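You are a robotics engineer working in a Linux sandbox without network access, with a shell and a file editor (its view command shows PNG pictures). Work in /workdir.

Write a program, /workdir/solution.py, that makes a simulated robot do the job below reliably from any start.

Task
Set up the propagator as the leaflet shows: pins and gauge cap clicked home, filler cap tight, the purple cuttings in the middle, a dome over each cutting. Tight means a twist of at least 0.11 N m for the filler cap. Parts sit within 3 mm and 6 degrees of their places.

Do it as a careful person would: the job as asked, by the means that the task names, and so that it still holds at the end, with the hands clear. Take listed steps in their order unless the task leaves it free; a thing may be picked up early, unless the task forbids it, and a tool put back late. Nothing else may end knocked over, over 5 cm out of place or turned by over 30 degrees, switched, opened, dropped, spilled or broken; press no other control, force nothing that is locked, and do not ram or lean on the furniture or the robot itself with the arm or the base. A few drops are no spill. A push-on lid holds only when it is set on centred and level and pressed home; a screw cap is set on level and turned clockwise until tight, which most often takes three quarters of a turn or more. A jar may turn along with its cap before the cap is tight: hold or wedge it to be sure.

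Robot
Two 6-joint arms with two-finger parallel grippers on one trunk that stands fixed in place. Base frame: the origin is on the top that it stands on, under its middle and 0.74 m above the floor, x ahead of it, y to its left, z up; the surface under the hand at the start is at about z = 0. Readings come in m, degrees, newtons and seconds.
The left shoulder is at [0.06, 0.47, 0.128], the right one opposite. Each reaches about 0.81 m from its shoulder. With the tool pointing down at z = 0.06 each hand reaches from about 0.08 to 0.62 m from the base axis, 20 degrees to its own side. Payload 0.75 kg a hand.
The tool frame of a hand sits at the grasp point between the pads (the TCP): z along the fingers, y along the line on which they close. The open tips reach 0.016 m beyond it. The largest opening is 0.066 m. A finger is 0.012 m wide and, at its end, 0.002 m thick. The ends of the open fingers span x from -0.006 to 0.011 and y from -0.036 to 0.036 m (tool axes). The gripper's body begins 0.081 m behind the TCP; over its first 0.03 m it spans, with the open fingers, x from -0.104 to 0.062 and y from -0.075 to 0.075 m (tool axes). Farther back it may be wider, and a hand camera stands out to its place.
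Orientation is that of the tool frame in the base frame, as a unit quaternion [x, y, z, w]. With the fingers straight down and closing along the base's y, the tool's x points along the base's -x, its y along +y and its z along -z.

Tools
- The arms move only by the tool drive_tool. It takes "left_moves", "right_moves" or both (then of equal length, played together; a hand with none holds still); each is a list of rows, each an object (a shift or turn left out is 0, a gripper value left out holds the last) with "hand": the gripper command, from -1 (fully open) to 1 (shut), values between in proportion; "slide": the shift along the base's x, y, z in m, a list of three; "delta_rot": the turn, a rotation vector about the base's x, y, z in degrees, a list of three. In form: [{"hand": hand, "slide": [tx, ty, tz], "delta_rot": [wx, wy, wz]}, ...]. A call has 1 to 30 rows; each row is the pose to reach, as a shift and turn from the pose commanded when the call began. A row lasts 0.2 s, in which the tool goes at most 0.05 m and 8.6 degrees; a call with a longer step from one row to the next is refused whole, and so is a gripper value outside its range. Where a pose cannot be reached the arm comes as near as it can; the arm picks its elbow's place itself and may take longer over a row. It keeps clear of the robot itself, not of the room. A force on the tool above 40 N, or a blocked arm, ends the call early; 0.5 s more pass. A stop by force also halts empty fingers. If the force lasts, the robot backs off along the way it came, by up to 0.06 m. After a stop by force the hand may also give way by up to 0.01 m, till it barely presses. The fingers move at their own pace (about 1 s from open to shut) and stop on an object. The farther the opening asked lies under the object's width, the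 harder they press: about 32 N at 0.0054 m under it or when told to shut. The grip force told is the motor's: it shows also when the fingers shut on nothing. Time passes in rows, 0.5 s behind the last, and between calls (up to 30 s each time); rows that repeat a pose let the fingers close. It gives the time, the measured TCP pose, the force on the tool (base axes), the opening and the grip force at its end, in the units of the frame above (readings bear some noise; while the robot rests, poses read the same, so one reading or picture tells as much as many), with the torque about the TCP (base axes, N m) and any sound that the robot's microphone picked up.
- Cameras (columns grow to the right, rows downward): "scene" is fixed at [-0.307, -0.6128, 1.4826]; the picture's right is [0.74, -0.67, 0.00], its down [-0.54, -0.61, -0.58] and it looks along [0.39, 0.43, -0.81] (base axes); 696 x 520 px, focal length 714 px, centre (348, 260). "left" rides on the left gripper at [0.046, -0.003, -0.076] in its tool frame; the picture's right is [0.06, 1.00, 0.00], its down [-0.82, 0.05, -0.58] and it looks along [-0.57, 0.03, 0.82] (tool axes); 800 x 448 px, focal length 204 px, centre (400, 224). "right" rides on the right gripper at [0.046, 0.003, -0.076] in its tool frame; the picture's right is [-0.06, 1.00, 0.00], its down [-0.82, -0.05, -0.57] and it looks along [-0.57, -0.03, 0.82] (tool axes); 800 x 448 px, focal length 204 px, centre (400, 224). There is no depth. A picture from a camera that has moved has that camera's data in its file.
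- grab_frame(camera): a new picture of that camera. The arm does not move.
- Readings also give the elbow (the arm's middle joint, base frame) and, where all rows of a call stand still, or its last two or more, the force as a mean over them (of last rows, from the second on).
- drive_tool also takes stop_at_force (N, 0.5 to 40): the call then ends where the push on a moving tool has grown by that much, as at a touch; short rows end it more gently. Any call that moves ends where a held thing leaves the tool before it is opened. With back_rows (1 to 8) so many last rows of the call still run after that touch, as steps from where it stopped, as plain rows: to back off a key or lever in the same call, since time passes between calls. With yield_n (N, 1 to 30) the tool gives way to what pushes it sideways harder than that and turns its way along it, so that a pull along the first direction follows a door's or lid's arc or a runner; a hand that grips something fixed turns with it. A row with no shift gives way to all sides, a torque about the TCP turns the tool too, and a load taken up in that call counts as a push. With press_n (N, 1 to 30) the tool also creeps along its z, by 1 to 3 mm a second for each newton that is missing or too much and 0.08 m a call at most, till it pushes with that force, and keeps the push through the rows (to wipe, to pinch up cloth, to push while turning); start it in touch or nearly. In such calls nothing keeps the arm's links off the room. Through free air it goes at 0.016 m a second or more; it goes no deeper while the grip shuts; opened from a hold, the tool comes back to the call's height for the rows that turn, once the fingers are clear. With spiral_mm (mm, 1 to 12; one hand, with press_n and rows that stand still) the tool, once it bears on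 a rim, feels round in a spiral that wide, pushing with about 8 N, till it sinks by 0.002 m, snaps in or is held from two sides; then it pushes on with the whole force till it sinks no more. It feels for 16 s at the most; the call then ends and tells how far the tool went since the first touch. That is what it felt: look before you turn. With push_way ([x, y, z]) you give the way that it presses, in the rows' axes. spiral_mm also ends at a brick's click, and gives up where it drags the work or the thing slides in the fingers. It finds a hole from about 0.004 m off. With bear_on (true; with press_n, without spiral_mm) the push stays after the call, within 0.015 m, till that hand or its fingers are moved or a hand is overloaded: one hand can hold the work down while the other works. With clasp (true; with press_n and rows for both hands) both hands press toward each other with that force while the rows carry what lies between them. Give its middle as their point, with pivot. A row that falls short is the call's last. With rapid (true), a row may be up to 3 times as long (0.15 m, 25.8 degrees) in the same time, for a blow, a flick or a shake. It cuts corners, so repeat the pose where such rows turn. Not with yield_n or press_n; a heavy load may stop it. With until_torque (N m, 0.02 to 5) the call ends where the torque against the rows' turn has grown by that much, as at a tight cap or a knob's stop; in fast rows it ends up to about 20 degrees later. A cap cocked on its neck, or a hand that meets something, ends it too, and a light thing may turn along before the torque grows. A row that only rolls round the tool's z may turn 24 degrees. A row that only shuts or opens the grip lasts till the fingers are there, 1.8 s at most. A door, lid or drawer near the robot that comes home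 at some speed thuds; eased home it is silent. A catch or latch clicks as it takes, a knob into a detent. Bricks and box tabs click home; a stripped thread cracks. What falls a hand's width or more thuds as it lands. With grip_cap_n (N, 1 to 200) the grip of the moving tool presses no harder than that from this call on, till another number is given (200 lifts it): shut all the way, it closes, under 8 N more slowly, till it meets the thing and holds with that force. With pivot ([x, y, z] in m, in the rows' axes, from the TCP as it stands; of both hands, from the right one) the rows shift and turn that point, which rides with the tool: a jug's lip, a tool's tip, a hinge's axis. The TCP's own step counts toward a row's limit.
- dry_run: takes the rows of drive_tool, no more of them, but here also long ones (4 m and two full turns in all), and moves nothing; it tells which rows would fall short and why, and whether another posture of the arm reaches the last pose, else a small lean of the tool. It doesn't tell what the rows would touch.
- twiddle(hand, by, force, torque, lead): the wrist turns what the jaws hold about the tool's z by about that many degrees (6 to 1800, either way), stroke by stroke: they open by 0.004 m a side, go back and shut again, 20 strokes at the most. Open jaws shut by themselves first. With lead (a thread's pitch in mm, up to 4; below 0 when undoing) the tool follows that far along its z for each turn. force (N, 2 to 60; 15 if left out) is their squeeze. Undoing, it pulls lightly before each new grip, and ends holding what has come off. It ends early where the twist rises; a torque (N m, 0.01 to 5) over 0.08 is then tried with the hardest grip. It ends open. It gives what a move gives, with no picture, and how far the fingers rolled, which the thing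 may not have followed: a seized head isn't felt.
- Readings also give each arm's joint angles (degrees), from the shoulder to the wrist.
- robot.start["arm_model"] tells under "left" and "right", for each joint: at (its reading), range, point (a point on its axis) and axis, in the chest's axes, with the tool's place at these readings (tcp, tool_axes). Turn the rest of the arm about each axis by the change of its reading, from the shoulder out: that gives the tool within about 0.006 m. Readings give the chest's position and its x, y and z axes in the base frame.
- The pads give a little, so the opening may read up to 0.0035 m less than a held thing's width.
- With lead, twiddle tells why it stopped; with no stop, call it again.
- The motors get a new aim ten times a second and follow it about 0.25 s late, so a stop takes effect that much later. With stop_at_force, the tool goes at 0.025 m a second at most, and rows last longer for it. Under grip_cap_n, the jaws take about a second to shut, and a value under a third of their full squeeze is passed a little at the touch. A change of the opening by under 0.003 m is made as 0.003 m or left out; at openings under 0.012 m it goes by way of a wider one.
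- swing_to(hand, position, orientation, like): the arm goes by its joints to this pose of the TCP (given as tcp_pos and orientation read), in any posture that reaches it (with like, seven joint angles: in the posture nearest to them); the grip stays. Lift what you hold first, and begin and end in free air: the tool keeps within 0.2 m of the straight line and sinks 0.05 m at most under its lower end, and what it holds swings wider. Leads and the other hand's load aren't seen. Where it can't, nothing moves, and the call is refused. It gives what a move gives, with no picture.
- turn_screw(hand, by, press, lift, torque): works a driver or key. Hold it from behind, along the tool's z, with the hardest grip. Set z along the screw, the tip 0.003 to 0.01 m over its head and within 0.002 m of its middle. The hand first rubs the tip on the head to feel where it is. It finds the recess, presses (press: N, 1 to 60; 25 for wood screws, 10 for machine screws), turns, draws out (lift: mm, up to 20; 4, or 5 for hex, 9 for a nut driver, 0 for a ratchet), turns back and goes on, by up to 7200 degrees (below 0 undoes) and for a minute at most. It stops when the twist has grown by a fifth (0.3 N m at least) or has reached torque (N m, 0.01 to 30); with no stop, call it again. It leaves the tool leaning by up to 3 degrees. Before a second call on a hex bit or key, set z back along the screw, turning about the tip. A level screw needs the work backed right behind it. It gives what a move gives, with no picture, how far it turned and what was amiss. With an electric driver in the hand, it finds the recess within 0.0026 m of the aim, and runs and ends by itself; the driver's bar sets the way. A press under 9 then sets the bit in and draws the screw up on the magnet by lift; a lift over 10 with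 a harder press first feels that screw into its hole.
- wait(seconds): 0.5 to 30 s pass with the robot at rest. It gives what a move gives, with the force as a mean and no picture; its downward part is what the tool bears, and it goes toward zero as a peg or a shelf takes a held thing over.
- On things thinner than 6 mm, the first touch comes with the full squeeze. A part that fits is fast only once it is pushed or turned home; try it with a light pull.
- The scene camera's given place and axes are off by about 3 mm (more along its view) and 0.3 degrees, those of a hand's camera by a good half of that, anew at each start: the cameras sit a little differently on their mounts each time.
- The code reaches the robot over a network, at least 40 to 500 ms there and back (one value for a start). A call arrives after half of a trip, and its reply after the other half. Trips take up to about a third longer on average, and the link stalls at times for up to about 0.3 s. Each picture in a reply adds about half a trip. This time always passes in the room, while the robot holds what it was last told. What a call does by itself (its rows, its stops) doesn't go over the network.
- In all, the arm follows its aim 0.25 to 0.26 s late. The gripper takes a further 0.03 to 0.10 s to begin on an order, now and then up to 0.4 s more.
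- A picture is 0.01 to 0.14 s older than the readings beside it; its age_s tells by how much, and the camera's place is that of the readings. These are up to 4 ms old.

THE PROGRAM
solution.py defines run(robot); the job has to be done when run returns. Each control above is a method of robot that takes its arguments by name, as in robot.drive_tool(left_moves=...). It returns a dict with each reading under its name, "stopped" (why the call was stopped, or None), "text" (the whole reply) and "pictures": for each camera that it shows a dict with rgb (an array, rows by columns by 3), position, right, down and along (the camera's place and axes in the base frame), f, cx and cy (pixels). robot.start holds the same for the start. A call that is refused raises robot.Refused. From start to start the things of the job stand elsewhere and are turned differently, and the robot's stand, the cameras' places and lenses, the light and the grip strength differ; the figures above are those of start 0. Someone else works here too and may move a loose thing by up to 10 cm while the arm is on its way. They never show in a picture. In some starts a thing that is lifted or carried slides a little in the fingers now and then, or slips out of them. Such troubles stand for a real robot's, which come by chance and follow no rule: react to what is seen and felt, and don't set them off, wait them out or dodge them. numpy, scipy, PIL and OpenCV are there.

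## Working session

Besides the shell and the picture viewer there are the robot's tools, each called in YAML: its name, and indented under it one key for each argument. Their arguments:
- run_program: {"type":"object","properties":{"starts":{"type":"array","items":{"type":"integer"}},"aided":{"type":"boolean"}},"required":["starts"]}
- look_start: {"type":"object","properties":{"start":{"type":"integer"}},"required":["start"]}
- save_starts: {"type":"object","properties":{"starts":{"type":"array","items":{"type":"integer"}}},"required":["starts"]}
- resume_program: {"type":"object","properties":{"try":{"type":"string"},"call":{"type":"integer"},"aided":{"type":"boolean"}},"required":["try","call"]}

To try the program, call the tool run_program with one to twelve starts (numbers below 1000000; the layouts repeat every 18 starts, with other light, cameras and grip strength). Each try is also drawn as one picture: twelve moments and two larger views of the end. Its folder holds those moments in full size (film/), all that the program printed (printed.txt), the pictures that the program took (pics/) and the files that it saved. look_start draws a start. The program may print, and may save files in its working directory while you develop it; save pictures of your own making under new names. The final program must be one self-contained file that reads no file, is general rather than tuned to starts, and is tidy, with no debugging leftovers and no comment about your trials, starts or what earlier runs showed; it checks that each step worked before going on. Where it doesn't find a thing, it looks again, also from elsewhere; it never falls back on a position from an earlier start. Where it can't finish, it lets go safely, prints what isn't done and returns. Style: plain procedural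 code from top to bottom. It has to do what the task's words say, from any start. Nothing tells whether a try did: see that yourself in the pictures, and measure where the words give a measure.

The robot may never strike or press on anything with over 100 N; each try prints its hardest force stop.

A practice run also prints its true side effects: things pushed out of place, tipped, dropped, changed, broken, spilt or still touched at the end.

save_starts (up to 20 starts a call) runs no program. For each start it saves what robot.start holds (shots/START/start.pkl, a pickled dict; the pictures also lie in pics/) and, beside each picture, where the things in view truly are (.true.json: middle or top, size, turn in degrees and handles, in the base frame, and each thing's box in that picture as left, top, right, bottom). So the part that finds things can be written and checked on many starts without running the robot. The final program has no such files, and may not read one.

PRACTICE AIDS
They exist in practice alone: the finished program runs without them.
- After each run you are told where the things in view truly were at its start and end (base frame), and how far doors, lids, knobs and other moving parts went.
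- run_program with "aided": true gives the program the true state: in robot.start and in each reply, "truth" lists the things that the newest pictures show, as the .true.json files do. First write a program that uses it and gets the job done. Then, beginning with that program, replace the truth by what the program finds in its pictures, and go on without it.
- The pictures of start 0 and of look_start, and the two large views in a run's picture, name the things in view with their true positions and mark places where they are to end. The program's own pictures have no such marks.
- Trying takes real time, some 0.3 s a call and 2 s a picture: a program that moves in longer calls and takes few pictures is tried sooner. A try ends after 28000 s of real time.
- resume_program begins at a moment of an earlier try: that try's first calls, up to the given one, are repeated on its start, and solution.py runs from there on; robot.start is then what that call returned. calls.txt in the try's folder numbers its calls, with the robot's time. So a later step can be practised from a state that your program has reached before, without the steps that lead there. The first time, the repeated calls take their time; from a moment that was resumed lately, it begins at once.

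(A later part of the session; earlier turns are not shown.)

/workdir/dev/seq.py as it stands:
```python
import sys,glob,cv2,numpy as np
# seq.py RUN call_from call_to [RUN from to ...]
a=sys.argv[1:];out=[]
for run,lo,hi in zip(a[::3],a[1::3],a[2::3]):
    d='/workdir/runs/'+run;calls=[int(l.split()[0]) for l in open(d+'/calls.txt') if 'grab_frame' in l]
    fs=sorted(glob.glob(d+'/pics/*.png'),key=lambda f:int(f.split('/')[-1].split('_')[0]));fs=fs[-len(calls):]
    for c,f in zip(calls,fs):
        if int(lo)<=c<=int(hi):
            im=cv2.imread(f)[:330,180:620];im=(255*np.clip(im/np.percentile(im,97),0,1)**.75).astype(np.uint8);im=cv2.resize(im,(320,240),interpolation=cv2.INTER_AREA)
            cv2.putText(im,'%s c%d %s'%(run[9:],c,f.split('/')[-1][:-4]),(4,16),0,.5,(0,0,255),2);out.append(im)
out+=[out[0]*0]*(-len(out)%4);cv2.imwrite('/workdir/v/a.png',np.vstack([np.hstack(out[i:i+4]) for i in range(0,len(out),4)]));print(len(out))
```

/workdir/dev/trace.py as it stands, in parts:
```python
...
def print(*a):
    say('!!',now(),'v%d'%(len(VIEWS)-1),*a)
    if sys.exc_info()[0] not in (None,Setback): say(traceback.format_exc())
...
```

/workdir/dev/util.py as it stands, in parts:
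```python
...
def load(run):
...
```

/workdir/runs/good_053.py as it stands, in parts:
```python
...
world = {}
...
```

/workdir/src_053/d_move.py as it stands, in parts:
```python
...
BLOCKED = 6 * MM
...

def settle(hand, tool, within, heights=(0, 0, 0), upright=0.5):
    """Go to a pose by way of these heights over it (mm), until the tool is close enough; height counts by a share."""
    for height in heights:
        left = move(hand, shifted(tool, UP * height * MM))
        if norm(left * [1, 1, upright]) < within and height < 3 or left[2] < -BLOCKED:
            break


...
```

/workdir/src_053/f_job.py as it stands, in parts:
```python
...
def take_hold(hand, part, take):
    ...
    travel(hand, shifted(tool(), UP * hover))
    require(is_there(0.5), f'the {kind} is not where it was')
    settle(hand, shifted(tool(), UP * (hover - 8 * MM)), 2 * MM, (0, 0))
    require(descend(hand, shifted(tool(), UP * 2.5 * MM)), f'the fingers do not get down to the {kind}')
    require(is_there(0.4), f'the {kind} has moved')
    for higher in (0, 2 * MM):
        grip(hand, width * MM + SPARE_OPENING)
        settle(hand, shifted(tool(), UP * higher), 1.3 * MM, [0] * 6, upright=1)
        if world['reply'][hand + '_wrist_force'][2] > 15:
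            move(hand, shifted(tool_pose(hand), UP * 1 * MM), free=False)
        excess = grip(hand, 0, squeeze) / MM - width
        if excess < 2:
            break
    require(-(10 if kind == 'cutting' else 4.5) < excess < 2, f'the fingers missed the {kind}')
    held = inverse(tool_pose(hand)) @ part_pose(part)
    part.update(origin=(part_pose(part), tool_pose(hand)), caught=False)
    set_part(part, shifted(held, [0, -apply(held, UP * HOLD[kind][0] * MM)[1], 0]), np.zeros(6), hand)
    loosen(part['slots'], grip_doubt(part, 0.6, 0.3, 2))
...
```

View /workdir/v/ends.png

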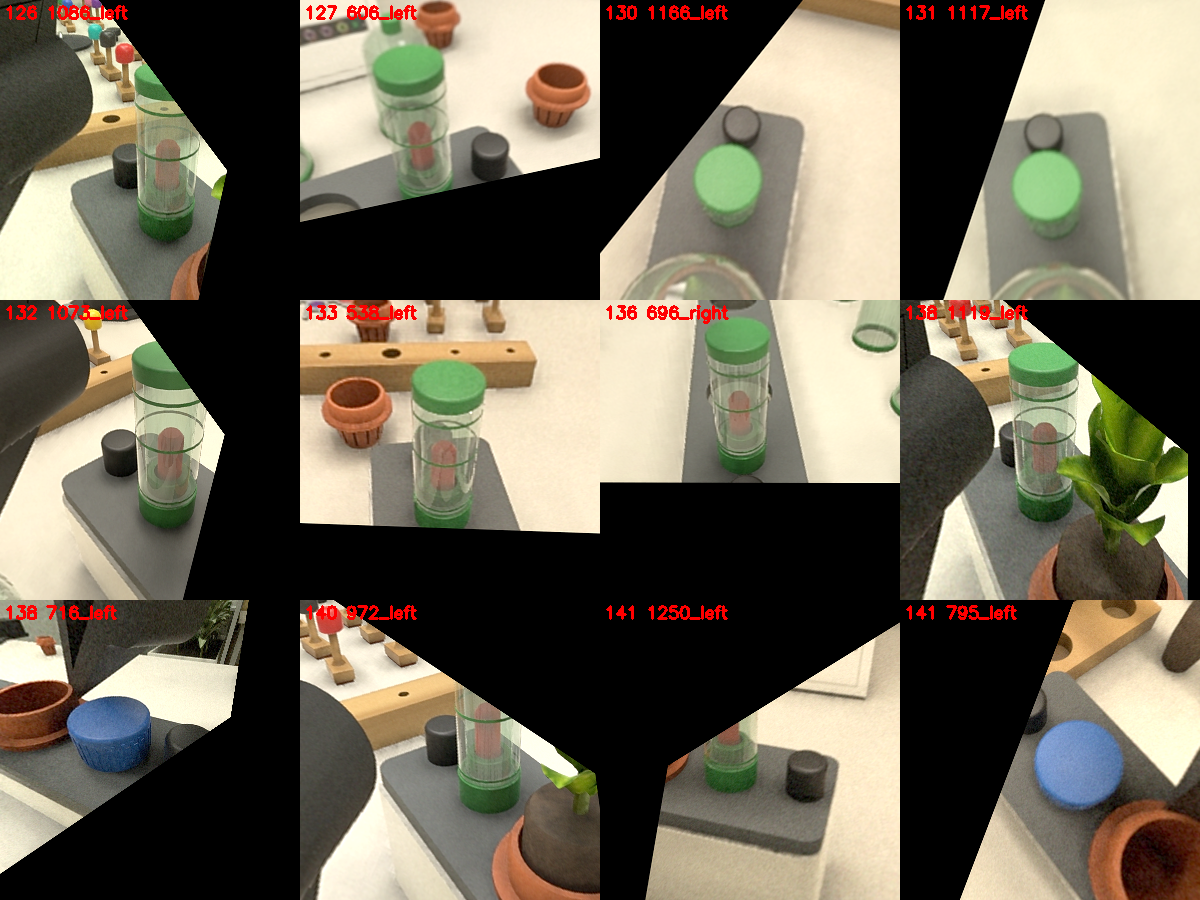

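```bash
cd /workdir && sed -n '214,232p' runs/053_start138/calls.txt | tr '\n' ';'; echo; sed -n '98,118p' runs/053_start141/calls.txt | tr '\n' ';'; python dev/seq.py 053_start138 196 250 053_start141 88 135
```

```text
214 364.6 s grab_frame;215 365.9 s drive_tool;216 367.6 s drive_tool;217 369.3 s drive_tool;218 370.5 s wait;219 370.6 s grab_frame;220 372.1 s drive_tool;221 373.2 s drive_tool;222 374.3 s drive_tool;223 375.4 s drive_tool;224 376.5 s drive_tool;225 377.7 s drive_tool;226 378.8 s drive_tool;227 379.7 s swing_to;228 381.0 s drive_tool;229 383.5 s drive_tool;230 385.3 s drive_tool;231 389.8 s drive_tool;232 391.0 s wait;
98 186.1 s drive_tool;99 187.8 s drive_tool;100 189.7 s drive_tool;101 191.0 s wait;102 191.2 s grab_frame;103 193.0 s drive_tool;104 194.1 s drive_tool;105 195.2 s drive_tool;106 197.3 s drive_tool;107 199.3 s drive_tool;108 200.5 s wait;109 200.7 s grab_frame;110 203.8 s drive_tool;111 204.7 s swing_to;112 206.2 s drive_tool;113 208.8 s drive_tool;114 210.8 s drive_tool;115 214.0 s drive_tool;116 215.2 s wait;117 215.4 s grab_frame;118 220.5 s drive_tool;20
```

View /workdir/v/a.png

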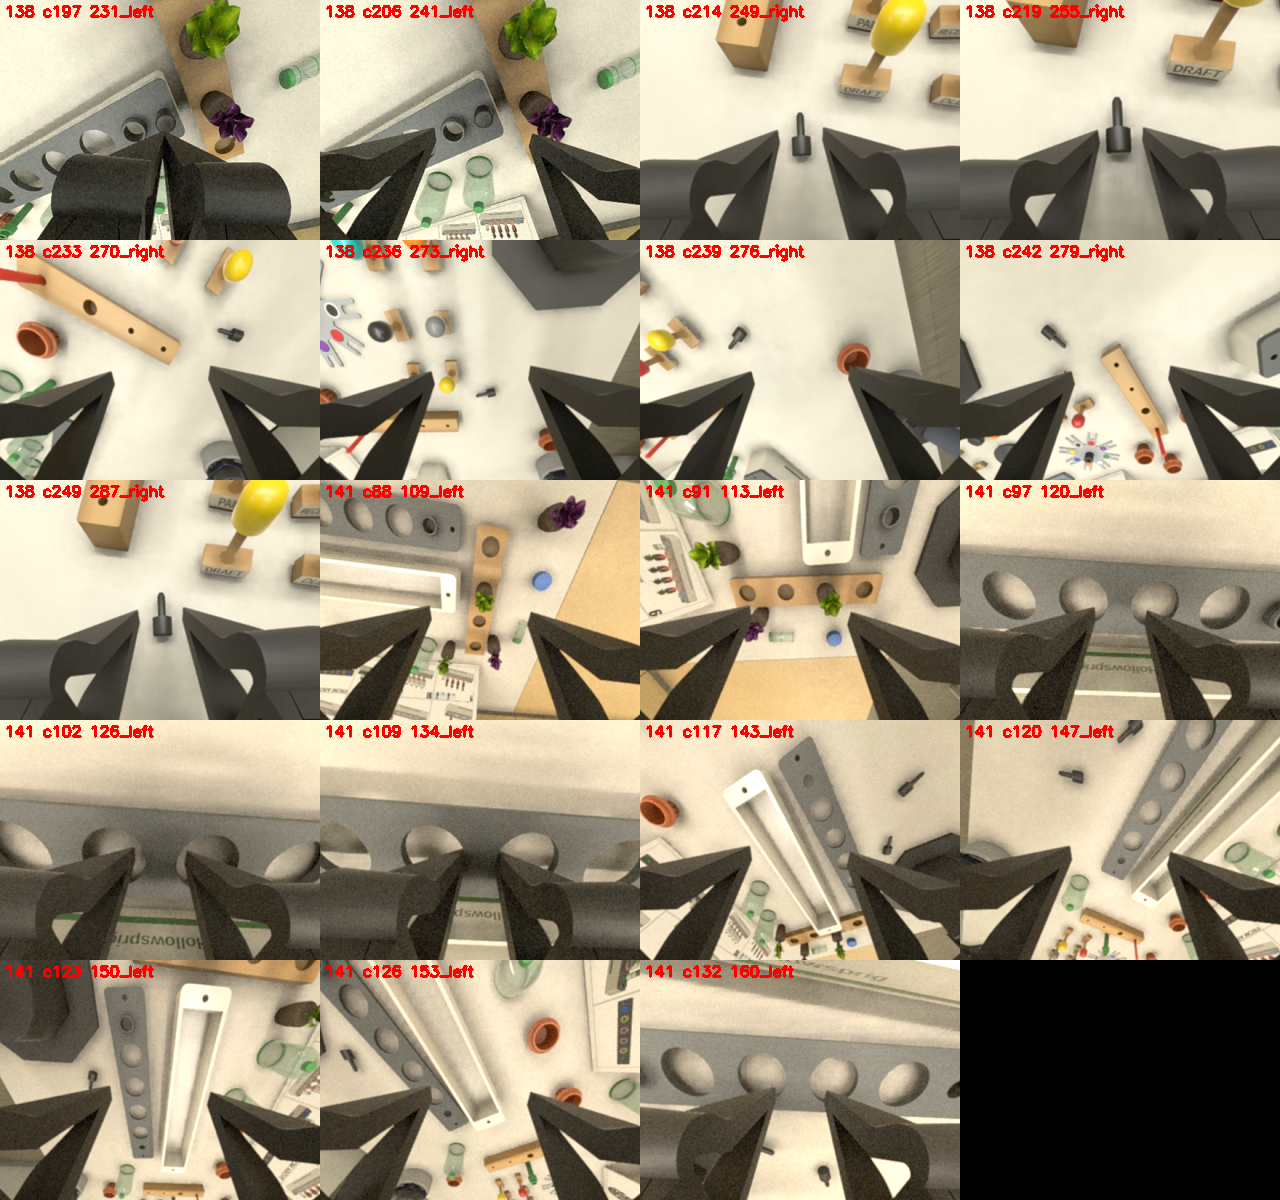

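```bash
cd /workdir && cat > solution.py <<'EOF'
def run(robot):
    r = robot.start
    print(r['stopped'], r.get('heard'))
    for h in ('left', 'right'):
        print(h, r[h + '_tcp_pos'], r[h + '_wrist_force'], r[h + '_width'], r[h + '_grip_force'])
        robot.grab_frame(camera=h)
EOF
```

```text
(no output)
```

resume_program:
  try: "053_start141"
  call: 110

```text
start 141: the program ran to its end; ended at 205 s after 2 calls; force stops 0; side effects: none; picture: runs/054_start141/film.png
truly, at the start (base frame, m): propagator trough middle [0.316, 0.303, 0.03], turned -90.0 degrees; propagator deck middle [0.23, 0.302, 0.013], turned -90.0 degrees; wick pot middle [0.449, 0.225, 0.02], turned 113.0 degrees; green cutting middle [0.313, 0.527, 0.055], turned 88.0 degrees; plant dome middle [0.468, 0.404, 0.046], turned 84.0 degrees; wick pot middle [0.543, -0.104, 0.02], turned -62.0 degrees; purple cutting middle [0.205, 0.607, 0.05], turned -86.0 degrees; plant dome middle [0.432, 0.313, 0.046], turned -62.0 degrees; wick pot middle [0.127, -0.031, 0.02], turned 144.0 degrees; purple cutting middle [0.429, 0.563, 0.05], turned 25.0 degrees; plant dome middle [0.185, 0.055, 0.046], turned 133.0 degrees; wick pot middle [0.47, 0.095, 0.02], turned -9.0 degrees; green cutting middle [0.458, 0.462, 0.05], turned 96.0 degrees; plant dome middle [0.582, 0.051, 0.046], turned 152.0 degrees; gauge tube middle [0.343, -0.081, 0.036], turned -59.0 degrees; gauge float middle [0.414, -0.029, 0.048], turned 90.0 degrees
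truly, at the end (base frame, m): propagator trough middle [0.316, 0.303, 0.03], turned -90.0 degrees; propagator deck middle [0.222, 0.302, 0.013], turned -86.0 degrees; wick pot middle [0.449, 0.225, 0.02], turned 113.0 degrees; green cutting middle [0.313, 0.527, 0.055], turned 88.0 degrees; plant dome middle [0.468, 0.404, 0.046], turned 84.0 degrees; wick pot middle [0.543, -0.104, 0.02], turned -62.0 degrees; purple cutting middle [0.205, 0.607, 0.05], turned -86.0 degrees; plant dome middle [0.432, 0.313, 0.046], turned -62.0 degrees; wick pot middle [0.127, -0.031, 0.02], turned 144.0 degrees; purple cutting middle [0.429, 0.563, 0.05], turned 25.0 degrees; plant dome middle [0.185, 0.055, 0.046], turned 133.0 degrees; wick pot middle [0.47, 0.095, 0.02], turned -9.0 degrees; green cutting middle [0.458, 0.462, 0.05], turned 96.0 degrees; plant dome middle [0.582, 0.051, 0.046], turned 152.0 degrees; gauge tube middle [0.343, -0.081, 0.036], turned -59.0 degrees; gauge float middle [0.414, -0.029, 0.048], turned 90.0 degrees
stopped in row 7 (left hand): the held thing left the tool; the commanded pose is now the measured one thud
left [0.2697, 0.3003, 0.1371] [-1.9, 1.8, -1.7] 0.0 21.2
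right [0.2958, -0.4707, 0.2621] [0.3, -0.2, -0.4] 0.0659 0.1
```

resume_program:
  try: "053_start138"
  call: 226

```text
start 138: the program ran to its end; ended at 379 s after 2 calls; force stops 1, the hardest at 41 N; side effects: none; picture: runs/055_start138/film.png
truly, at the start (base frame, m): propagator trough middle [0.345, 0.16, 0.03], turned -91.0 degrees; propagator deck middle [0.249, 0.053, 0.013], turned 87.0 degrees; wick pot middle [0.485, -0.253, 0.02], turned 90.0 degrees; green cutting middle [0.31, 0.378, 0.055], turned 90.0 degrees; plant dome middle [0.448, 0.269, 0.046], turned -151.0 degrees; wick pot middle [0.044, -0.121, 0.02], turned -6.0 degrees; purple cutting middle [0.244, 0.378, 0.055], turned 170.0 degrees; plant dome middle [0.444, 0.186, 0.046], turned 175.0 degrees; wick pot middle [0.421, -0.113, 0.02], turned 94.0 degrees; purple cutting middle [0.376, 0.378, 0.055], turned -110.0 degrees; plant dome middle [0.422, 0.095, 0.046], turned 93.0 degrees; wick pot middle [0.561, -0.211, 0.02], turned -62.0 degrees; green cutting middle [0.542, 0.391, 0.05], turned 39.0 degrees; plant dome middle [0.486, 0.006, 0.046], turned 131.0 degrees; gauge tube middle [0.412, -0.03, 0.036], turned -132.0 degrees; gauge float middle [0.418, -0.188, 0.048], turned 87.0 degrees
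truly, at the end (base frame, m): propagator trough middle [0.345, 0.16, 0.03], turned -91.0 degrees; propagator deck middle [0.345, 0.16, 0.065], turned -91.0 degrees; wick pot middle [0.485, -0.253, 0.02], turned 90.0 degrees; green cutting middle [0.31, 0.378, 0.055], turned 90.0 degrees; plant dome middle [0.448, 0.269, 0.046], turned -151.0 degrees; wick pot middle [0.044, -0.121, 0.02], turned -6.0 degrees; purple cutting middle [0.244, 0.378, 0.055], turned 170.0 degrees; plant dome middle [0.444, 0.186, 0.046], turned 175.0 degrees; wick pot middle [0.421, -0.113, 0.02], turned 94.0 degrees; purple cutting middle [0.376, 0.378, 0.055], turned -110.0 degrees; plant dome middle [0.422, 0.095, 0.046], turned 93.0 degrees; wick pot middle [0.561, -0.211, 0.02], turned -62.0 degrees; green cutting middle [0.542, 0.391, 0.05], turned 39.0 degrees; plant dome middle [0.486, 0.006, 0.046], turned 131.0 degrees; gauge tube middle [0.412, -0.03, 0.036], turned -132.0 degrees; gauge float middle [0.418, -0.188, 0.048], turned 87.0 degrees
stopped in row 2 (right hand): the force on the tool passed its limit at 41 N (the readings are from after the stop); the commanded pose is now the measured one None
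left [0.3038, 0.5758, 0.2628] [-0.2, 0.1, -1.9] 0.0659 0.1
right [0.1682, -0.2454, 0.0162] [0.4, -2.8, 1.9] 0.03 0.1
```

```bash
cd /workdir && cp runs/good_053.py solution.py && cmp solution.py runs/053_start126/solution.py && echo restored
```

```text
restored
```

```bash
cd /workdir && grep -n "^BLOCKED" -B1 solution.py; python - <<'EOF'
import pickle,glob,numpy as np
free=[];n=0
for f in sorted(glob.glob('runs/03[012]_*/dev.pkl')+glob.glob('runs/041_*/dev.pkl')):
    L=pickle.load(open(f,'rb'))['log'];n+=1;out=[]
    for i,(name,kw,r) in enumerate(L):
        if name!='drive_tool': continue
        for h in ('left','right'):
            if h+'_moves' in kw and 'slide' in kw[h+'_moves'][0]:
                z,F=r[h+'_tcp_pos'][2],r[h+'_wrist_force'][2]
                if z>.2: free.append(F)
                if z<.03 and F>18: out.append('%d:%d'%(i,F))
    print(f[5:16],' '.join(out))
print(n,len(free),np.percentile(free,[50,95,99,100]))
EOF
```

```text
980-# A tool that stays this far above its goal has met something.
981:BLOCKED = 6 * MM
030_start32 
030_start34 
030_start35 
030_start36 228:23 286:20 290:25 347:21 351:19 1057:18
030_start45 
030_start49 
031_start36 
031_start37 
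031_start51 
031_start59 
031_start61 
031_start66 
032_start38 
032_start39 
032_start40 586:20 587:23 588:25 589:23
032_start42 
032_start44 
032_start63 
041_start74 
19 1212 [4.4   7.445 8.6   9.8  ]
```

```bash
cd /workdir && cat > solution.py <<'EOF'
def run(robot):
    r = robot.start
    print(r['stopped'], r['right_tcp_pos'], r['right_wrist_force'], r['right_width'])
EOF
```

```text
(no output)
```

resume_program:
  try: "053_start138"
  call: 222

```text
start 138: the program ran to its end; ended at 374 s after 0 calls; force stops 0; side effects: none; picture: runs/056_start138/film.png
truly, at the start (base frame, m): propagator trough middle [0.345, 0.16, 0.03], turned -91.0 degrees; propagator deck middle [0.249, 0.053, 0.013], turned 87.0 degrees; wick pot middle [0.485, -0.253, 0.02], turned 90.0 degrees; green cutting middle [0.31, 0.378, 0.055], turned 90.0 degrees; plant dome middle [0.448, 0.269, 0.046], turned -151.0 degrees; wick pot middle [0.044, -0.121, 0.02], turned -6.0 degrees; purple cutting middle [0.244, 0.378, 0.055], turned 170.0 degrees; plant dome middle [0.444, 0.186, 0.046], turned 175.0 degrees; wick pot middle [0.421, -0.113, 0.02], turned 94.0 degrees; purple cutting middle [0.376, 0.378, 0.055], turned -110.0 degrees; plant dome middle [0.422, 0.095, 0.046], turned 93.0 degrees; wick pot middle [0.561, -0.211, 0.02], turned -62.0 degrees; green cutting middle [0.542, 0.391, 0.05], turned 39.0 degrees; plant dome middle [0.486, 0.006, 0.046], turned 131.0 degrees; gauge tube middle [0.412, -0.03, 0.036], turned -132.0 degrees; gauge float middle [0.418, -0.188, 0.048], turned 87.0 degrees
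truly, at the end (base frame, m): propagator trough middle [0.345, 0.16, 0.03], turned -91.0 degrees; propagator deck middle [0.345, 0.16, 0.065], turned -91.0 degrees; wick pot middle [0.485, -0.253, 0.02], turned 90.0 degrees; green cutting middle [0.31, 0.378, 0.055], turned 90.0 degrees; plant dome middle [0.448, 0.269, 0.046], turned -151.0 degrees; wick pot middle [0.044, -0.121, 0.02], turned -6.0 degrees; purple cutting middle [0.244, 0.378, 0.055], turned 170.0 degrees; plant dome middle [0.444, 0.186, 0.046], turned 175.0 degrees; wick pot middle [0.421, -0.113, 0.02], turned 94.0 degrees; purple cutting middle [0.376, 0.378, 0.055], turned -110.0 degrees; plant dome middle [0.422, 0.095, 0.046], turned 93.0 degrees; wick pot middle [0.561, -0.211, 0.02], turned -62.0 degrees; green cutting middle [0.542, 0.391, 0.05], turned 39.0 degrees; plant dome middle [0.486, 0.006, 0.046], turned 131.0 degrees; gauge tube middle [0.412, -0.03, 0.036], turned -132.0 degrees; gauge float middle [0.418, -0.188, 0.048], turned 87.0 degrees
None [0.168, -0.2453, 0.0161] [-10.8, -10.0, 19.3] 0.0313
```

resume_program:
  try: "053_start138"
  call: 225

```text
start 138: the program ran to its end; ended at 378 s after 0 calls; force stops 0; side effects: none; picture: runs/057_start138/film.png
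truly, at the start (base frame, m): propagator trough middle [0.345, 0.16, 0.03], turned -91.0 degrees; propagator deck middle [0.249, 0.053, 0.013], turned 87.0 degrees; wick pot middle [0.485, -0.253, 0.02], turned 90.0 degrees; green cutting middle [0.31, 0.378, 0.055], turned 90.0 degrees; plant dome middle [0.448, 0.269, 0.046], turned -151.0 degrees; wick pot middle [0.044, -0.121, 0.02], turned -6.0 degrees; purple cutting middle [0.244, 0.378, 0.055], turned 170.0 degrees; plant dome middle [0.444, 0.186, 0.046], turned 175.0 degrees; wick pot middle [0.421, -0.113, 0.02], turned 94.0 degrees; purple cutting middle [0.376, 0.378, 0.055], turned -110.0 degrees; plant dome middle [0.422, 0.095, 0.046], turned 93.0 degrees; wick pot middle [0.561, -0.211, 0.02], turned -62.0 degrees; green cutting middle [0.542, 0.391, 0.05], turned 39.0 degrees; plant dome middle [0.486, 0.006, 0.046], turned 131.0 degrees; gauge tube middle [0.412, -0.03, 0.036], turned -132.0 degrees; gauge float middle [0.418, -0.188, 0.048], turned 87.0 degrees
truly, at the end (base frame, m): propagator trough middle [0.345, 0.16, 0.03], turned -91.0 degrees; propagator deck middle [0.345, 0.16, 0.065], turned -91.0 degrees; wick pot middle [0.485, -0.253, 0.02], turned 90.0 degrees; green cutting middle [0.31, 0.378, 0.055], turned 90.0 degrees; plant dome middle [0.448, 0.269, 0.046], turned -151.0 degrees; wick pot middle [0.044, -0.121, 0.02], turned -6.0 degrees; purple cutting middle [0.244, 0.378, 0.055], turned 170.0 degrees; plant dome middle [0.444, 0.186, 0.046], turned 175.0 degrees; wick pot middle [0.421, -0.113, 0.02], turned 94.0 degrees; purple cutting middle [0.376, 0.378, 0.055], turned -110.0 degrees; plant dome middle [0.422, 0.095, 0.046], turned 93.0 degrees; wick pot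 middle [0.561, -0.211, 0.02], turned -62.0 degrees; green cutting middle [0.542, 0.391, 0.05], turned 39.0 degrees; plant dome middle [0.486, 0.006, 0.046], turned 131.0 degrees; gauge tube middle [0.412, -0.03, 0.036], turned -132.0 degrees; gauge float middle [0.418, -0.188, 0.048], turned 87.0 degrees
None [0.168, -0.245, 0.0161] [-11.5, -17.3, 29.2] 0.0316
```

```bash
cd /workdir && cp runs/good_053.py solution.py && cmp solution.py runs/053_start126/solution.py && echo restored
```

```text
restored
```

```bash
cd /workdir && python - <<'EOF'
def sub(p,old,new):
    s=open(p).read();assert s.count(old)==1,(p,old);open(p,'w').write(s.replace(old,new))
sub('src/d_move.py','''def settle(hand, tool, within''','''def is_bearing(hand):
    """Whether the tool is pushed up harder than the joints' friction accounts for."""
    return world['reply'][hand + '_wrist_force'][2] > 15


def settle(hand, tool, within''')
sub('src/d_move.py',"and height < 3 or left[2] < -BLOCKED:","and height < 3 or left[2] < -BLOCKED or is_bearing(hand):")
sub('src/f_job.py',"        if world['reply'][hand + '_wrist_force'][2] > 15:\n","        if is_bearing(hand):\n")
EOF
cat src/[a-z]_*.py > solution.py && python -c "import ast;ast.parse(open('solution.py').read())" && diff runs/good_053.py solution.py
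```

```text
1121a1122,1126
> def is_bearing(hand):
>     """Whether the tool is pushed up harder than the joints' friction accounts for."""
>     return world['reply'][hand + '_wrist_force'][2] > 15
> 
> 
1126c1131
<         if norm(left * [1, 1, upright]) < within and height < 3 or left[2] < -BLOCKED:
---
>         if norm(left * [1, 1, upright]) < within and height < 3 or left[2] < -BLOCKED or is_bearing(hand):
1637c1642
<         if world['reply'][hand + '_wrist_force'][2] > 15:
---
>         if is_bearing(hand):
```

run_program:
  starts: [144,146,147,152,153,155,156,157,160,161]

```text
start 144: the program ran to its end; ended at 1837 s after 1095 calls; force stops 0; side effects: none; picture: runs/058_start144/film.png
truly, at the start (base frame, m): propagator trough middle [0.347, 0.169, 0.03], turned -81.0 degrees; propagator deck middle [0.232, 0.192, 0.013], turned -93.0 degrees; wick pot middle [0.104, -0.061, 0.02], turned 175.0 degrees; green cutting middle [0.261, 0.43, 0.055], turned 91.0 degrees; plant dome middle [0.473, 0.252, 0.046], turned 100.0 degrees; wick pot middle [0.529, -0.087, 0.02], turned -14.0 degrees; purple cutting middle [0.093, 0.285, 0.05], turned 18.0 degrees; plant dome middle [0.473, 0.324, 0.046], turned 101.0 degrees; wick pot middle [0.389, -0.066, 0.02], turned 69.0 degrees; purple cutting middle [0.327, 0.431, 0.055], turned -109.0 degrees; plant dome middle [0.468, 0.164, 0.046], turned 0.0 degrees; wick pot middle [0.502, -0.012, 0.02], turned 94.0 degrees; green cutting middle [0.491, 0.393, 0.05], turned -45.0 degrees; plant dome middle [0.457, 0.074, 0.046], turned -59.0 degrees; gauge tube middle [0.483, -0.184, 0.036], turned 71.0 degrees; gauge float middle [0.403, -0.132, 0.048], turned 90.0 degrees
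truly, at the end (base frame, m): propagator trough middle [0.348, 0.169, 0.03], turned -81.0 degrees; propagator deck middle [0.348, 0.169, 0.065], turned -81.0 degrees; wick pot middle [0.362, 0.083, 0.062], turned 175.0 degrees; green cutting middle [0.333, 0.255, 0.096], turned 54.0 degrees; plant dome middle [0.333, 0.256, 0.117], turned 94.0 degrees; wick pot middle [0.353, 0.141, 0.062], turned 24.0 degrees; purple cutting middle [0.353, 0.141, 0.096], turned 29.0 degrees; plant dome middle [0.362, 0.083, 0.117], turned 65.0 degrees; wick pot middle [0.343, 0.198, 0.062], turned 109.0 degrees; purple cutting middle [0.343, 0.198, 0.096], turned -163.0 degrees; plant dome middle [0.343, 0.198, 0.117], turned -21.0 degrees; wick pot middle [0.333, 0.255, 0.062], turned -78.0 degrees; green cutting middle [0.362, 0.083, 0.096], turned -161.0 degrees; plant dome middle [0.352, 0.141, 0.117], turned -65.0 degrees; gauge tube middle [0.369, 0.038, 0.052], turned 169.0 degrees; gauge float middle [0.369, 0.038, 0.063], turned 67.0 degrees
the filler cap is tight: 0.29 N m after 550 degrees
the propagator is set up

start 146: the program ran to its end; ended at 1664 s after 1073 calls; force stops 0; side effects: none; picture: runs/058_start146/film.png
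truly, at the start (base frame, m): propagator trough middle [0.295, 0.138, 0.03], turned -89.0 degrees; propagator deck middle [0.193, 0.123, 0.013], turned -88.0 degrees; wick pot middle [0.081, 0.196, 0.02], turned -66.0 degrees; green cutting middle [0.249, 0.382, 0.055], turned 90.0 degrees; plant dome middle [0.4, 0.253, 0.046], turned 109.0 degrees; wick pot middle [0.38, -0.1, 0.02], turned 103.0 degrees; purple cutting middle [0.233, 0.495, 0.05], turned 146.0 degrees; plant dome middle [0.377, 0.181, 0.046], turned 90.0 degrees; wick pot middle [0.487, -0.242, 0.02], turned 117.0 degrees; purple cutting middle [0.315, 0.383, 0.055], turned -110.0 degrees; plant dome middle [0.443, 0.167, 0.046], turned -8.0 degrees; wick pot middle [0.416, 0.001, 0.02], turned -47.0 degrees; green cutting middle [0.451, 0.437, 0.05], turned -125.0 degrees; plant dome middle [0.397, 0.076, 0.046], turned -3.0 degrees; gauge tube middle [0.369, -0.268, 0.036], turned -88.0 degrees; gauge float middle [0.353, -0.182, 0.048], turned 90.0 degrees
truly, at the end (base frame, m): propagator trough middle [0.295, 0.138, 0.03], turned -88.0 degrees; propagator deck middle [0.295, 0.139, 0.065], turned -89.0 degrees; wick pot middle [0.292, 0.226, 0.062], turned -34.0 degrees; green cutting middle [0.293, 0.226, 0.096], turned 62.0 degrees; plant dome middle [0.294, 0.167, 0.117], turned 81.0 degrees; wick pot middle [0.296, 0.11, 0.062], turned 75.0 degrees; purple cutting middle [0.296, 0.111, 0.096], turned 58.0 degrees; plant dome middle [0.292, 0.227, 0.117], turned 92.0 degrees; wick pot middle [0.297, 0.052, 0.062], turned 179.0 degrees; purple cutting middle [0.295, 0.168, 0.096], turned -167.0 degrees; plant dome middle [0.296, 0.053, 0.117], turned -21.0 degrees; wick pot middle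 [0.294, 0.167, 0.062], turned 149.0 degrees; green cutting middle [0.296, 0.052, 0.096], turned 148.0 degrees; plant dome middle [0.295, 0.11, 0.117], turned -16.0 degrees; gauge tube middle [0.298, 0.005, 0.052], turned -78.0 degrees; gauge float middle [0.298, 0.005, 0.063], turned 169.0 degrees
the filler cap is tight: 0.36 N m after 560 degrees
the propagator is set up

start 147: the program ran to its end; ended at 2065 s after 1444 calls; force stops 0; side effects: none; picture: runs/058_start147/film.png
truly, at the start (base frame, m): propagator trough middle [0.329, 0.196, 0.03], turned -87.0 degrees; propagator deck middle [0.207, 0.195, 0.013], turned -92.0 degrees; wick pot middle [0.431, 0.107, 0.02], turned -37.0 degrees; green cutting middle [0.321, 0.443, 0.055], turned 87.0 degrees; plant dome middle [0.418, 0.329, 0.046], turned -70.0 degrees; wick pot middle [0.164, -0.04, 0.02], turned -133.0 degrees; purple cutting middle [0.183, 0.446, 0.05], turned 136.0 degrees; plant dome middle [0.447, 0.213, 0.046], turned -177.0 degrees; wick pot middle [0.457, -0.203, 0.02], turned 40.0 degrees; purple cutting middle [0.387, 0.44, 0.055], turned -113.0 degrees; plant dome middle [0.527, -0.117, 0.046], turned -99.0 degrees; wick pot middle [0.332, -0.051, 0.02], turned -32.0 degrees; green cutting middle [0.453, 0.437, 0.055], turned -33.0 degrees; plant dome middle [0.476, -0.018, 0.046], turned -96.0 degrees; gauge tube middle [0.379, -0.202, 0.036], turned 8.0 degrees; gauge float middle [0.403, -0.132, 0.048], turned 90.0 degrees
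truly, at the end (base frame, m): propagator trough middle [0.329, 0.196, 0.03], turned -87.0 degrees; propagator deck middle [0.328, 0.196, 0.065], turned -87.0 degrees; wick pot middle [0.323, 0.283, 0.062], turned -49.0 degrees; green cutting middle [0.323, 0.282, 0.096], turned 60.0 degrees; plant dome middle [0.323, 0.282, 0.117], turned -82.0 degrees; wick pot middle [0.329, 0.167, 0.062], turned -100.0 degrees; purple cutting middle [0.33, 0.167, 0.096], turned 79.0 degrees; plant dome middle [0.326, 0.225, 0.117], turned 170.0 degrees; wick pot middle [0.333, 0.11, 0.062], turned -166.0 degrees; purple cutting middle [0.327, 0.225, 0.096], turned 159.0 degrees; plant dome middle [0.333, 0.111, 0.117], turned -36.0 degrees; wick pot middle [0.326, 0.225, 0.062], turned -14.0 degrees; green cutting middle [0.333, 0.11, 0.096], turned -165.0 degrees; plant dome middle [0.33, 0.168, 0.117], turned -94.0 degrees; gauge tube middle [0.334, 0.062, 0.052], turned 103.0 degrees; gauge float middle [0.334, 0.063, 0.063], turned 140.0 degrees
the pin does not go in; trying again
the filler cap is tight: 0.28 N m after 540 degrees
the propagator is set up

start 152: the program ran to its end; ended at 1782 s after 1169 calls; force stops 0; side effects: none; picture: runs/058_start152/film.png
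truly, at the start (base frame, m): propagator trough middle [0.29, 0.099, 0.03], turned -85.0 degrees; propagator deck middle [0.188, 0.138, 0.013], turned -90.0 degrees; wick pot middle [0.082, 0.069, 0.02], turned 39.0 degrees; green cutting middle [0.254, 0.36, 0.055], turned 90.0 degrees; plant dome middle [0.473, 0.396, 0.046], turned 85.0 degrees; wick pot middle [0.063, -0.203, 0.02], turned 32.0 degrees; purple cutting middle [0.026, 0.318, 0.05], turned 174.0 degrees; plant dome middle [0.402, 0.262, 0.046], turned -27.0 degrees; wick pot middle [0.135, -0.105, 0.02], turned -23.0 degrees; purple cutting middle [0.262, 0.444, 0.015], turned 95.0 degrees; plant dome middle [0.426, 0.154, 0.046], turned -55.0 degrees; wick pot middle [0.43, -0.044, 0.02], turned -176.0 degrees; green cutting middle [0.386, 0.361, 0.055], turned -30.0 degrees; plant dome middle [0.433, 0.067, 0.046], turned 14.0 degrees; gauge tube middle [0.486, -0.12, 0.036], turned -8.0 degrees; gauge float middle [0.341, -0.179, 0.048], turned 102.0 degrees
truly, at the end (base frame, m): propagator trough middle [0.291, 0.098, 0.03], turned -85.0 degrees; propagator deck middle [0.291, 0.099, 0.065], turned -85.0 degrees; wick pot middle [0.283, 0.186, 0.062], turned 75.0 degrees; green cutting middle [0.283, 0.186, 0.096], turned 51.0 degrees; plant dome middle [0.299, 0.012, 0.117], turned 30.0 degrees; wick pot middle [0.299, 0.012, 0.062], turned 8.0 degrees; purple cutting middle [0.293, 0.069, 0.096], turned -151.0 degrees; plant dome middle [0.283, 0.187, 0.117], turned -51.0 degrees; wick pot middle [0.293, 0.07, 0.062], turned 13.0 degrees; purple cutting middle [0.289, 0.127, 0.096], turned 91.0 degrees; plant dome middle [0.288, 0.129, 0.117], turned -64.0 degrees; wick pot middle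 [0.288, 0.128, 0.062], turned 148.0 degrees; green cutting middle [0.299, 0.011, 0.096], turned -98.0 degrees; plant dome middle [0.294, 0.07, 0.117], turned 5.0 degrees; gauge tube middle [0.303, -0.035, 0.052], turned 73.0 degrees; gauge float middle [0.303, -0.035, 0.063], turned 92.0 degrees
the filler cap is tight: 0.43 N m after 550 degrees
the cutting does not go in; trying again
the propagator is set up

start 153: the program ran to its end; ended at 1745 s after 1114 calls; force stops 0; side effects: none; picture: runs/058_start153/film.png
truly, at the start (base frame, m): propagator trough middle [0.283, 0.138, 0.03], turned -90.0 degrees; propagator deck middle [0.195, 0.13, 0.013], turned -93.0 degrees; wick pot middle [0.112, -0.264, 0.02], turned 10.0 degrees; green cutting middle [0.26, 0.378, 0.055], turned 90.0 degrees; plant dome middle [0.364, 0.17, 0.046], turned 153.0 degrees; wick pot middle [0.263, -0.106, 0.02], turned -79.0 degrees; purple cutting middle [0.069, 0.322, 0.05], turned -56.0 degrees; plant dome middle [0.439, 0.18, 0.046], turned 169.0 degrees; wick pot middle [0.499, -0.174, 0.02], turned 48.0 degrees; purple cutting middle [0.326, 0.378, 0.055], turned -110.0 degrees; plant dome middle [0.415, 0.083, 0.046], turned 113.0 degrees; wick pot middle [0.036, -0.128, 0.02], turned -93.0 degrees; green cutting middle [0.391, 0.247, 0.05], turned -168.0 degrees; plant dome middle [0.4, -0.057, 0.046], turned -180.0 degrees; gauge tube middle [0.397, -0.134, 0.036], turned 30.0 degrees; gauge float middle [0.363, -0.206, 0.048], turned 93.0 degrees
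truly, at the end (base frame, m): propagator trough middle [0.283, 0.137, 0.03], turned -90.0 degrees; propagator deck middle [0.283, 0.137, 0.065], turned -90.0 degrees; wick pot middle [0.283, 0.05, 0.062], turned -4.0 degrees; green cutting middle [0.282, 0.05, 0.096], turned 30.0 degrees; plant dome middle [0.284, 0.223, 0.117], turned 154.0 degrees; wick pot middle [0.284, 0.224, 0.062], turned -64.0 degrees; purple cutting middle [0.284, 0.107, 0.096], turned -41.0 degrees; plant dome middle [0.283, 0.108, 0.117], turned 140.0 degrees; wick pot middle [0.283, 0.107, 0.062], turned 106.0 degrees; purple cutting middle [0.283, 0.165, 0.096], turned -171.0 degrees; plant dome middle [0.283, 0.166, 0.117], turned 113.0 degrees; wick pot middle [0.283, 0.166, 0.062], turned -47.0 degrees; green cutting middle [0.285, 0.223, 0.096], turned 178.0 degrees; plant dome middle [0.282, 0.05, 0.117], turned -179.0 degrees; gauge tube middle [0.283, 0.003, 0.052], turned 121.0 degrees; gauge float middle [0.282, 0.003, 0.063], turned 61.0 degrees
the filler cap is tight: 0.24 N m after 550 degrees
the dome is not where it was; trying again
the propagator is set up

start 155: the program ran to its end; ended at 1629 s after 1116 calls; force stops 0; side effects: none; picture: runs/058_start155/film.png
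truly, at the start (base frame, m): propagator trough middle [0.333, 0.198, 0.03], turned -89.0 degrees; propagator deck middle [0.245, 0.187, 0.013], turned -89.0 degrees; wick pot middle [0.482, -0.175, 0.02], turned -131.0 degrees; green cutting middle [0.31, 0.428, 0.055], turned 90.0 degrees; plant dome middle [0.465, 0.282, 0.046], turned -110.0 degrees; wick pot middle [0.251, -0.048, 0.02], turned 178.0 degrees; purple cutting middle [0.084, 0.33, 0.05], turned 124.0 degrees; plant dome middle [0.511, 0.51, 0.046], turned 38.0 degrees; wick pot middle [0.363, -0.024, 0.02], turned -86.0 degrees; purple cutting middle [0.376, 0.428, 0.055], turned -110.0 degrees; plant dome middle [0.464, 0.156, 0.046], turned 169.0 degrees; wick pot middle [0.487, -0.067, 0.02], turned -15.0 degrees; green cutting middle [0.442, 0.428, 0.055], turned -30.0 degrees; plant dome middle [0.47, 0.026, 0.046], turned -180.0 degrees; gauge tube middle [0.145, 0.169, 0.036], turned -156.0 degrees; gauge float middle [0.405, -0.116, 0.048], turned 96.0 degrees
truly, at the end (base frame, m): propagator trough middle [0.333, 0.198, 0.03], turned -89.0 degrees; propagator deck middle [0.333, 0.198, 0.065], turned -89.0 degrees; wick pot middle [0.335, 0.112, 0.062], turned 16.0 degrees; green cutting middle [0.331, 0.287, 0.096], turned 90.0 degrees; plant dome middle [0.33, 0.286, 0.117], turned -109.0 degrees; wick pot middle [0.332, 0.228, 0.062], turned -148.0 degrees; purple cutting middle [0.333, 0.169, 0.096], turned 125.0 degrees; plant dome middle [0.334, 0.113, 0.117], turned -6.0 degrees; wick pot middle [0.331, 0.286, 0.062], turned -104.0 degrees; purple cutting middle [0.332, 0.228, 0.096], turned -171.0 degrees; plant dome middle [0.331, 0.229, 0.117], turned 155.0 degrees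; wick pot middle [0.333, 0.17, 0.062], turned 46.0 degrees; green cutting middle [0.334, 0.112, 0.096], turned -118.0 degrees; plant dome middle [0.333, 0.17, 0.117], turned -179.0 degrees; gauge tube middle [0.336, 0.065, 0.052], turned 145.0 degrees; gauge float middle [0.335, 0.065, 0.063], turned 84.0 degrees
the filler cap is tight: 0.34 N m after 540 degrees
the propagator is set up

start 156: the program ran to its end; ended at 1633 s after 1033 calls; force stops 0; side effects: none; picture: runs/058_start156/film.png
truly, at the start (base frame, m): propagator trough middle [0.344, 0.16, 0.03], turned -91.0 degrees; propagator deck middle [0.249, 0.053, 0.013], turned 87.0 degrees; wick pot middle [0.486, -0.253, 0.02], turned 90.0 degrees; green cutting middle [0.31, 0.378, 0.055], turned 90.0 degrees; plant dome middle [0.448, 0.27, 0.046], turned -151.0 degrees; wick pot middle [0.044, -0.121, 0.02], turned -6.0 degrees; purple cutting middle [0.244, 0.378, 0.055], turned 170.0 degrees; plant dome middle [0.444, 0.186, 0.046], turned 175.0 degrees; wick pot middle [0.421, -0.113, 0.02], turned 94.0 degrees; purple cutting middle [0.376, 0.378, 0.055], turned -110.0 degrees; plant dome middle [0.422, 0.095, 0.046], turned 93.0 degrees; wick pot middle [0.561, -0.21, 0.02], turned -62.0 degrees; green cutting middle [0.542, 0.391, 0.05], turned 39.0 degrees; plant dome middle [0.486, 0.006, 0.046], turned 131.0 degrees; gauge tube middle [0.412, -0.03, 0.036], turned -132.0 degrees; gauge float middle [0.418, -0.188, 0.048], turned 87.0 degrees
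truly, at the end (base frame, m): propagator trough middle [0.345, 0.16, 0.03], turned -91.0 degrees; propagator deck middle [0.345, 0.16, 0.065], turned -91.0 degrees; wick pot middle [0.343, 0.073, 0.062], turned -91.0 degrees; green cutting middle [0.347, 0.247, 0.096], turned 87.0 degrees; plant dome middle [0.348, 0.247, 0.117], turned -152.0 degrees; wick pot middle [0.345, 0.189, 0.062], turned 37.0 degrees; purple cutting middle [0.344, 0.131, 0.096], turned 124.0 degrees; plant dome middle [0.345, 0.189, 0.117], turned 159.0 degrees; wick pot middle [0.347, 0.247, 0.062], turned -118.0 degrees; purple cutting middle [0.345, 0.189, 0.096], turned 114.0 degrees; plant dome middle [0.345, 0.132, 0.117], turned 93.0 degrees; wick pot middle [0.344, 0.131, 0.062], turned -17.0 degrees; green cutting middle [0.343, 0.072, 0.096], turned -66.0 degrees; plant dome middle [0.343, 0.074, 0.117], turned 115.0 degrees; gauge tube middle [0.342, 0.026, 0.052], turned -176.0 degrees; deck pin middle [0.342, -0.006, 0.065], turned -171.0 degrees
the filler cap is not where it was; trying again
the filler cap is tight: 0.34 N m after 560 degrees
the propagator is set up

start 157: the program ran to its end; ended at 1976 s after 1156 calls; force stops 0; side effects: none; picture: runs/058_start157/film.png
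truly, at the start (base frame, m): propagator trough middle [0.299, 0.146, 0.03], turned -89.0 degrees; propagator deck middle [0.193, 0.133, 0.013], turned 87.0 degrees; wick pot middle [0.009, 0.105, 0.02], turned 169.0 degrees; green cutting middle [0.27, 0.371, 0.055], turned 89.0 degrees; plant dome middle [0.394, 0.194, 0.046], turned 163.0 degrees; wick pot middle [0.168, -0.108, 0.02], turned 107.0 degrees; purple cutting middle [0.07, 0.331, 0.05], turned 103.0 degrees; plant dome middle [0.344, 0.445, 0.046], turned 154.0 degrees; wick pot middle [0.423, -0.226, 0.02], turned 133.0 degrees; purple cutting middle [0.336, 0.371, 0.055], turned -111.0 degrees; plant dome middle [0.419, 0.118, 0.046], turned 106.0 degrees; wick pot middle [0.418, -0.147, 0.02], turned -77.0 degrees; green cutting middle [0.402, 0.37, 0.055], turned -31.0 degrees; plant dome middle [0.405, -0.003, 0.046], turned 26.0 degrees; gauge tube middle [0.14, -0.177, 0.036], turned 165.0 degrees; gauge float middle [0.334, -0.181, 0.048], turned 89.0 degrees
truly, at the end (base frame, m): propagator trough middle [0.299, 0.146, 0.03], turned -89.0 degrees; propagator deck middle [0.299, 0.145, 0.065], turned -89.0 degrees; wick pot middle [0.298, 0.232, 0.062], turned -176.0 degrees; green cutting middle [0.298, 0.232, 0.096], turned 90.0 degrees; plant dome middle [0.297, 0.232, 0.117], turned 164.0 degrees; wick pot middle [0.298, 0.175, 0.062], turned 138.0 degrees; purple cutting middle [0.299, 0.115, 0.096], turned 118.0 degrees; plant dome middle [0.301, 0.058, 0.117], turned 95.0 degrees; wick pot middle [0.301, 0.058, 0.062], turned 14.0 degrees; purple cutting middle [0.299, 0.174, 0.096], turned -171.0 degrees; plant dome middle [0.298, 0.175, 0.117], turned 107.0 degrees; wick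 pot middle [0.299, 0.116, 0.062], turned -16.0 degrees; green cutting middle [0.302, 0.057, 0.096], turned -105.0 degrees; plant dome middle [0.299, 0.116, 0.117], turned 26.0 degrees; gauge tube middle [0.302, 0.011, 0.052], turned -131.0 degrees; gauge float middle [0.301, 0.011, 0.063], turned 74.0 degrees
the filler cap is tight: 0.55 N m after 550 degrees
the dome is not where it was; trying again
the propagator is set up

start 160: the program ran to its end; ended at 1691 s after 1086 calls; force stops 0; side effects: none; picture: runs/058_start160/film.png
truly, at the start (base frame, m): propagator trough middle [0.329, 0.139, 0.03], turned -93.0 degrees; propagator deck middle [0.24, 0.172, 0.013], turned -89.0 degrees; wick pot middle [0.497, -0.146, 0.02], turned -63.0 degrees; green cutting middle [0.31, 0.428, 0.055], turned 90.0 degrees; plant dome middle [0.434, 0.201, 0.046], turned -70.0 degrees; wick pot middle [0.12, -0.013, 0.02], turned 18.0 degrees; purple cutting middle [0.046, 0.332, 0.05], turned -18.0 degrees; plant dome middle [0.436, 0.513, 0.046], turned 52.0 degrees; wick pot middle [0.36, -0.204, 0.02], turned -80.0 degrees; purple cutting middle [0.376, 0.428, 0.055], turned -110.0 degrees; plant dome middle [0.419, -0.036, 0.046], turned 87.0 degrees; wick pot middle [0.579, -0.11, 0.02], turned -116.0 degrees; green cutting middle [0.442, 0.428, 0.055], turned -30.0 degrees; plant dome middle [0.483, 0.064, 0.046], turned -27.0 degrees; gauge tube middle [0.468, -0.214, 0.036], turned -172.0 degrees; gauge float middle [0.403, -0.132, 0.048], turned 90.0 degrees
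truly, at the end (base frame, m): propagator trough middle [0.329, 0.139, 0.03], turned -93.0 degrees; propagator deck middle [0.329, 0.139, 0.065], turned -93.0 degrees; wick pot middle [0.324, 0.052, 0.062], turned 54.0 degrees; green cutting middle [0.334, 0.226, 0.096], turned 42.0 degrees; plant dome middle [0.334, 0.226, 0.117], turned -90.0 degrees; wick pot middle [0.334, 0.225, 0.062], turned 41.0 degrees; purple cutting middle [0.327, 0.108, 0.096], turned 9.0 degrees; plant dome middle [0.324, 0.051, 0.117], turned -15.0 degrees; wick pot middle [0.328, 0.109, 0.062], turned -110.0 degrees; purple cutting middle [0.332, 0.167, 0.096], turned -176.0 degrees; plant dome middle [0.328, 0.11, 0.117], turned 99.0 degrees; wick pot middle [0.331, 0.167, 0.062], turned -44.0 degrees; green cutting middle [0.325, 0.051, 0.096], turned -104.0 degrees; plant dome middle [0.331, 0.168, 0.117], turned 169.0 degrees; gauge tube middle [0.321, 0.005, 0.052], turned -71.0 degrees; gauge float middle [0.321, 0.005, 0.063], turned 94.0 degrees
the filler cap is tight: 0.28 N m after 550 degrees
the pot is not where it was; trying again
the propagator is set up

start 161: the program ran to its end; ended at 1783 s after 1055 calls; force stops 0; side effects: none; picture: runs/058_start161/film.png
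truly, at the start (base frame, m): propagator trough middle [0.333, 0.188, 0.03], turned -90.0 degrees; propagator deck middle [0.238, 0.188, 0.013], turned -90.0 degrees; wick pot middle [0.165, 0.166, 0.02], turned 81.0 degrees; green cutting middle [0.315, 0.419, 0.055], turned 86.0 degrees; plant dome middle [0.443, 0.183, 0.046], turned -84.0 degrees; wick pot middle [0.346, -0.044, 0.02], turned 67.0 degrees; purple cutting middle [0.087, 0.328, 0.05], turned 148.0 degrees; plant dome middle [0.439, 0.497, 0.046], turned -15.0 degrees; wick pot middle [0.493, -0.029, 0.02], turned 148.0 degrees; purple cutting middle [0.381, 0.414, 0.055], turned -114.0 degrees; plant dome middle [0.454, 0.318, 0.046], turned 147.0 degrees; wick pot middle [0.478, 0.05, 0.02], turned 2.0 degrees; green cutting middle [0.447, 0.409, 0.055], turned -34.0 degrees; plant dome middle [0.407, 0.102, 0.046], turned 95.0 degrees; gauge tube middle [0.352, -0.209, 0.036], turned 98.0 degrees; gauge float middle [0.406, -0.116, 0.048], turned 94.0 degrees
truly, at the end (base frame, m): propagator trough middle [0.333, 0.188, 0.03], turned -90.0 degrees; propagator deck middle [0.333, 0.188, 0.065], turned -90.0 degrees; wick pot middle [0.333, 0.275, 0.062], turned 97.0 degrees; green cutting middle [0.333, 0.275, 0.096], turned 54.0 degrees; plant dome middle [0.333, 0.217, 0.117], turned -100.0 degrees; wick pot middle [0.333, 0.159, 0.062], turned 82.0 degrees; purple cutting middle [0.333, 0.158, 0.096], turned 149.0 degrees; plant dome middle [0.332, 0.101, 0.117], turned -59.0 degrees; wick pot middle [0.333, 0.101, 0.062], turned 104.0 degrees; purple cutting middle [0.334, 0.216, 0.096], turned -174.0 degrees; plant dome middle [0.333, 0.276, 0.117], turned 133.0 degrees; wick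 pot middle [0.333, 0.216, 0.062], turned 167.0 degrees; green cutting middle [0.334, 0.101, 0.096], turned -110.0 degrees; plant dome middle [0.332, 0.16, 0.117], turned 81.0 degrees; gauge tube middle [0.333, 0.054, 0.052], turned -171.0 degrees; gauge float middle [0.333, 0.054, 0.063], turned 139.0 degrees
the filler cap is tight: 0.35 N m after 560 degrees
the propagator is set up
```

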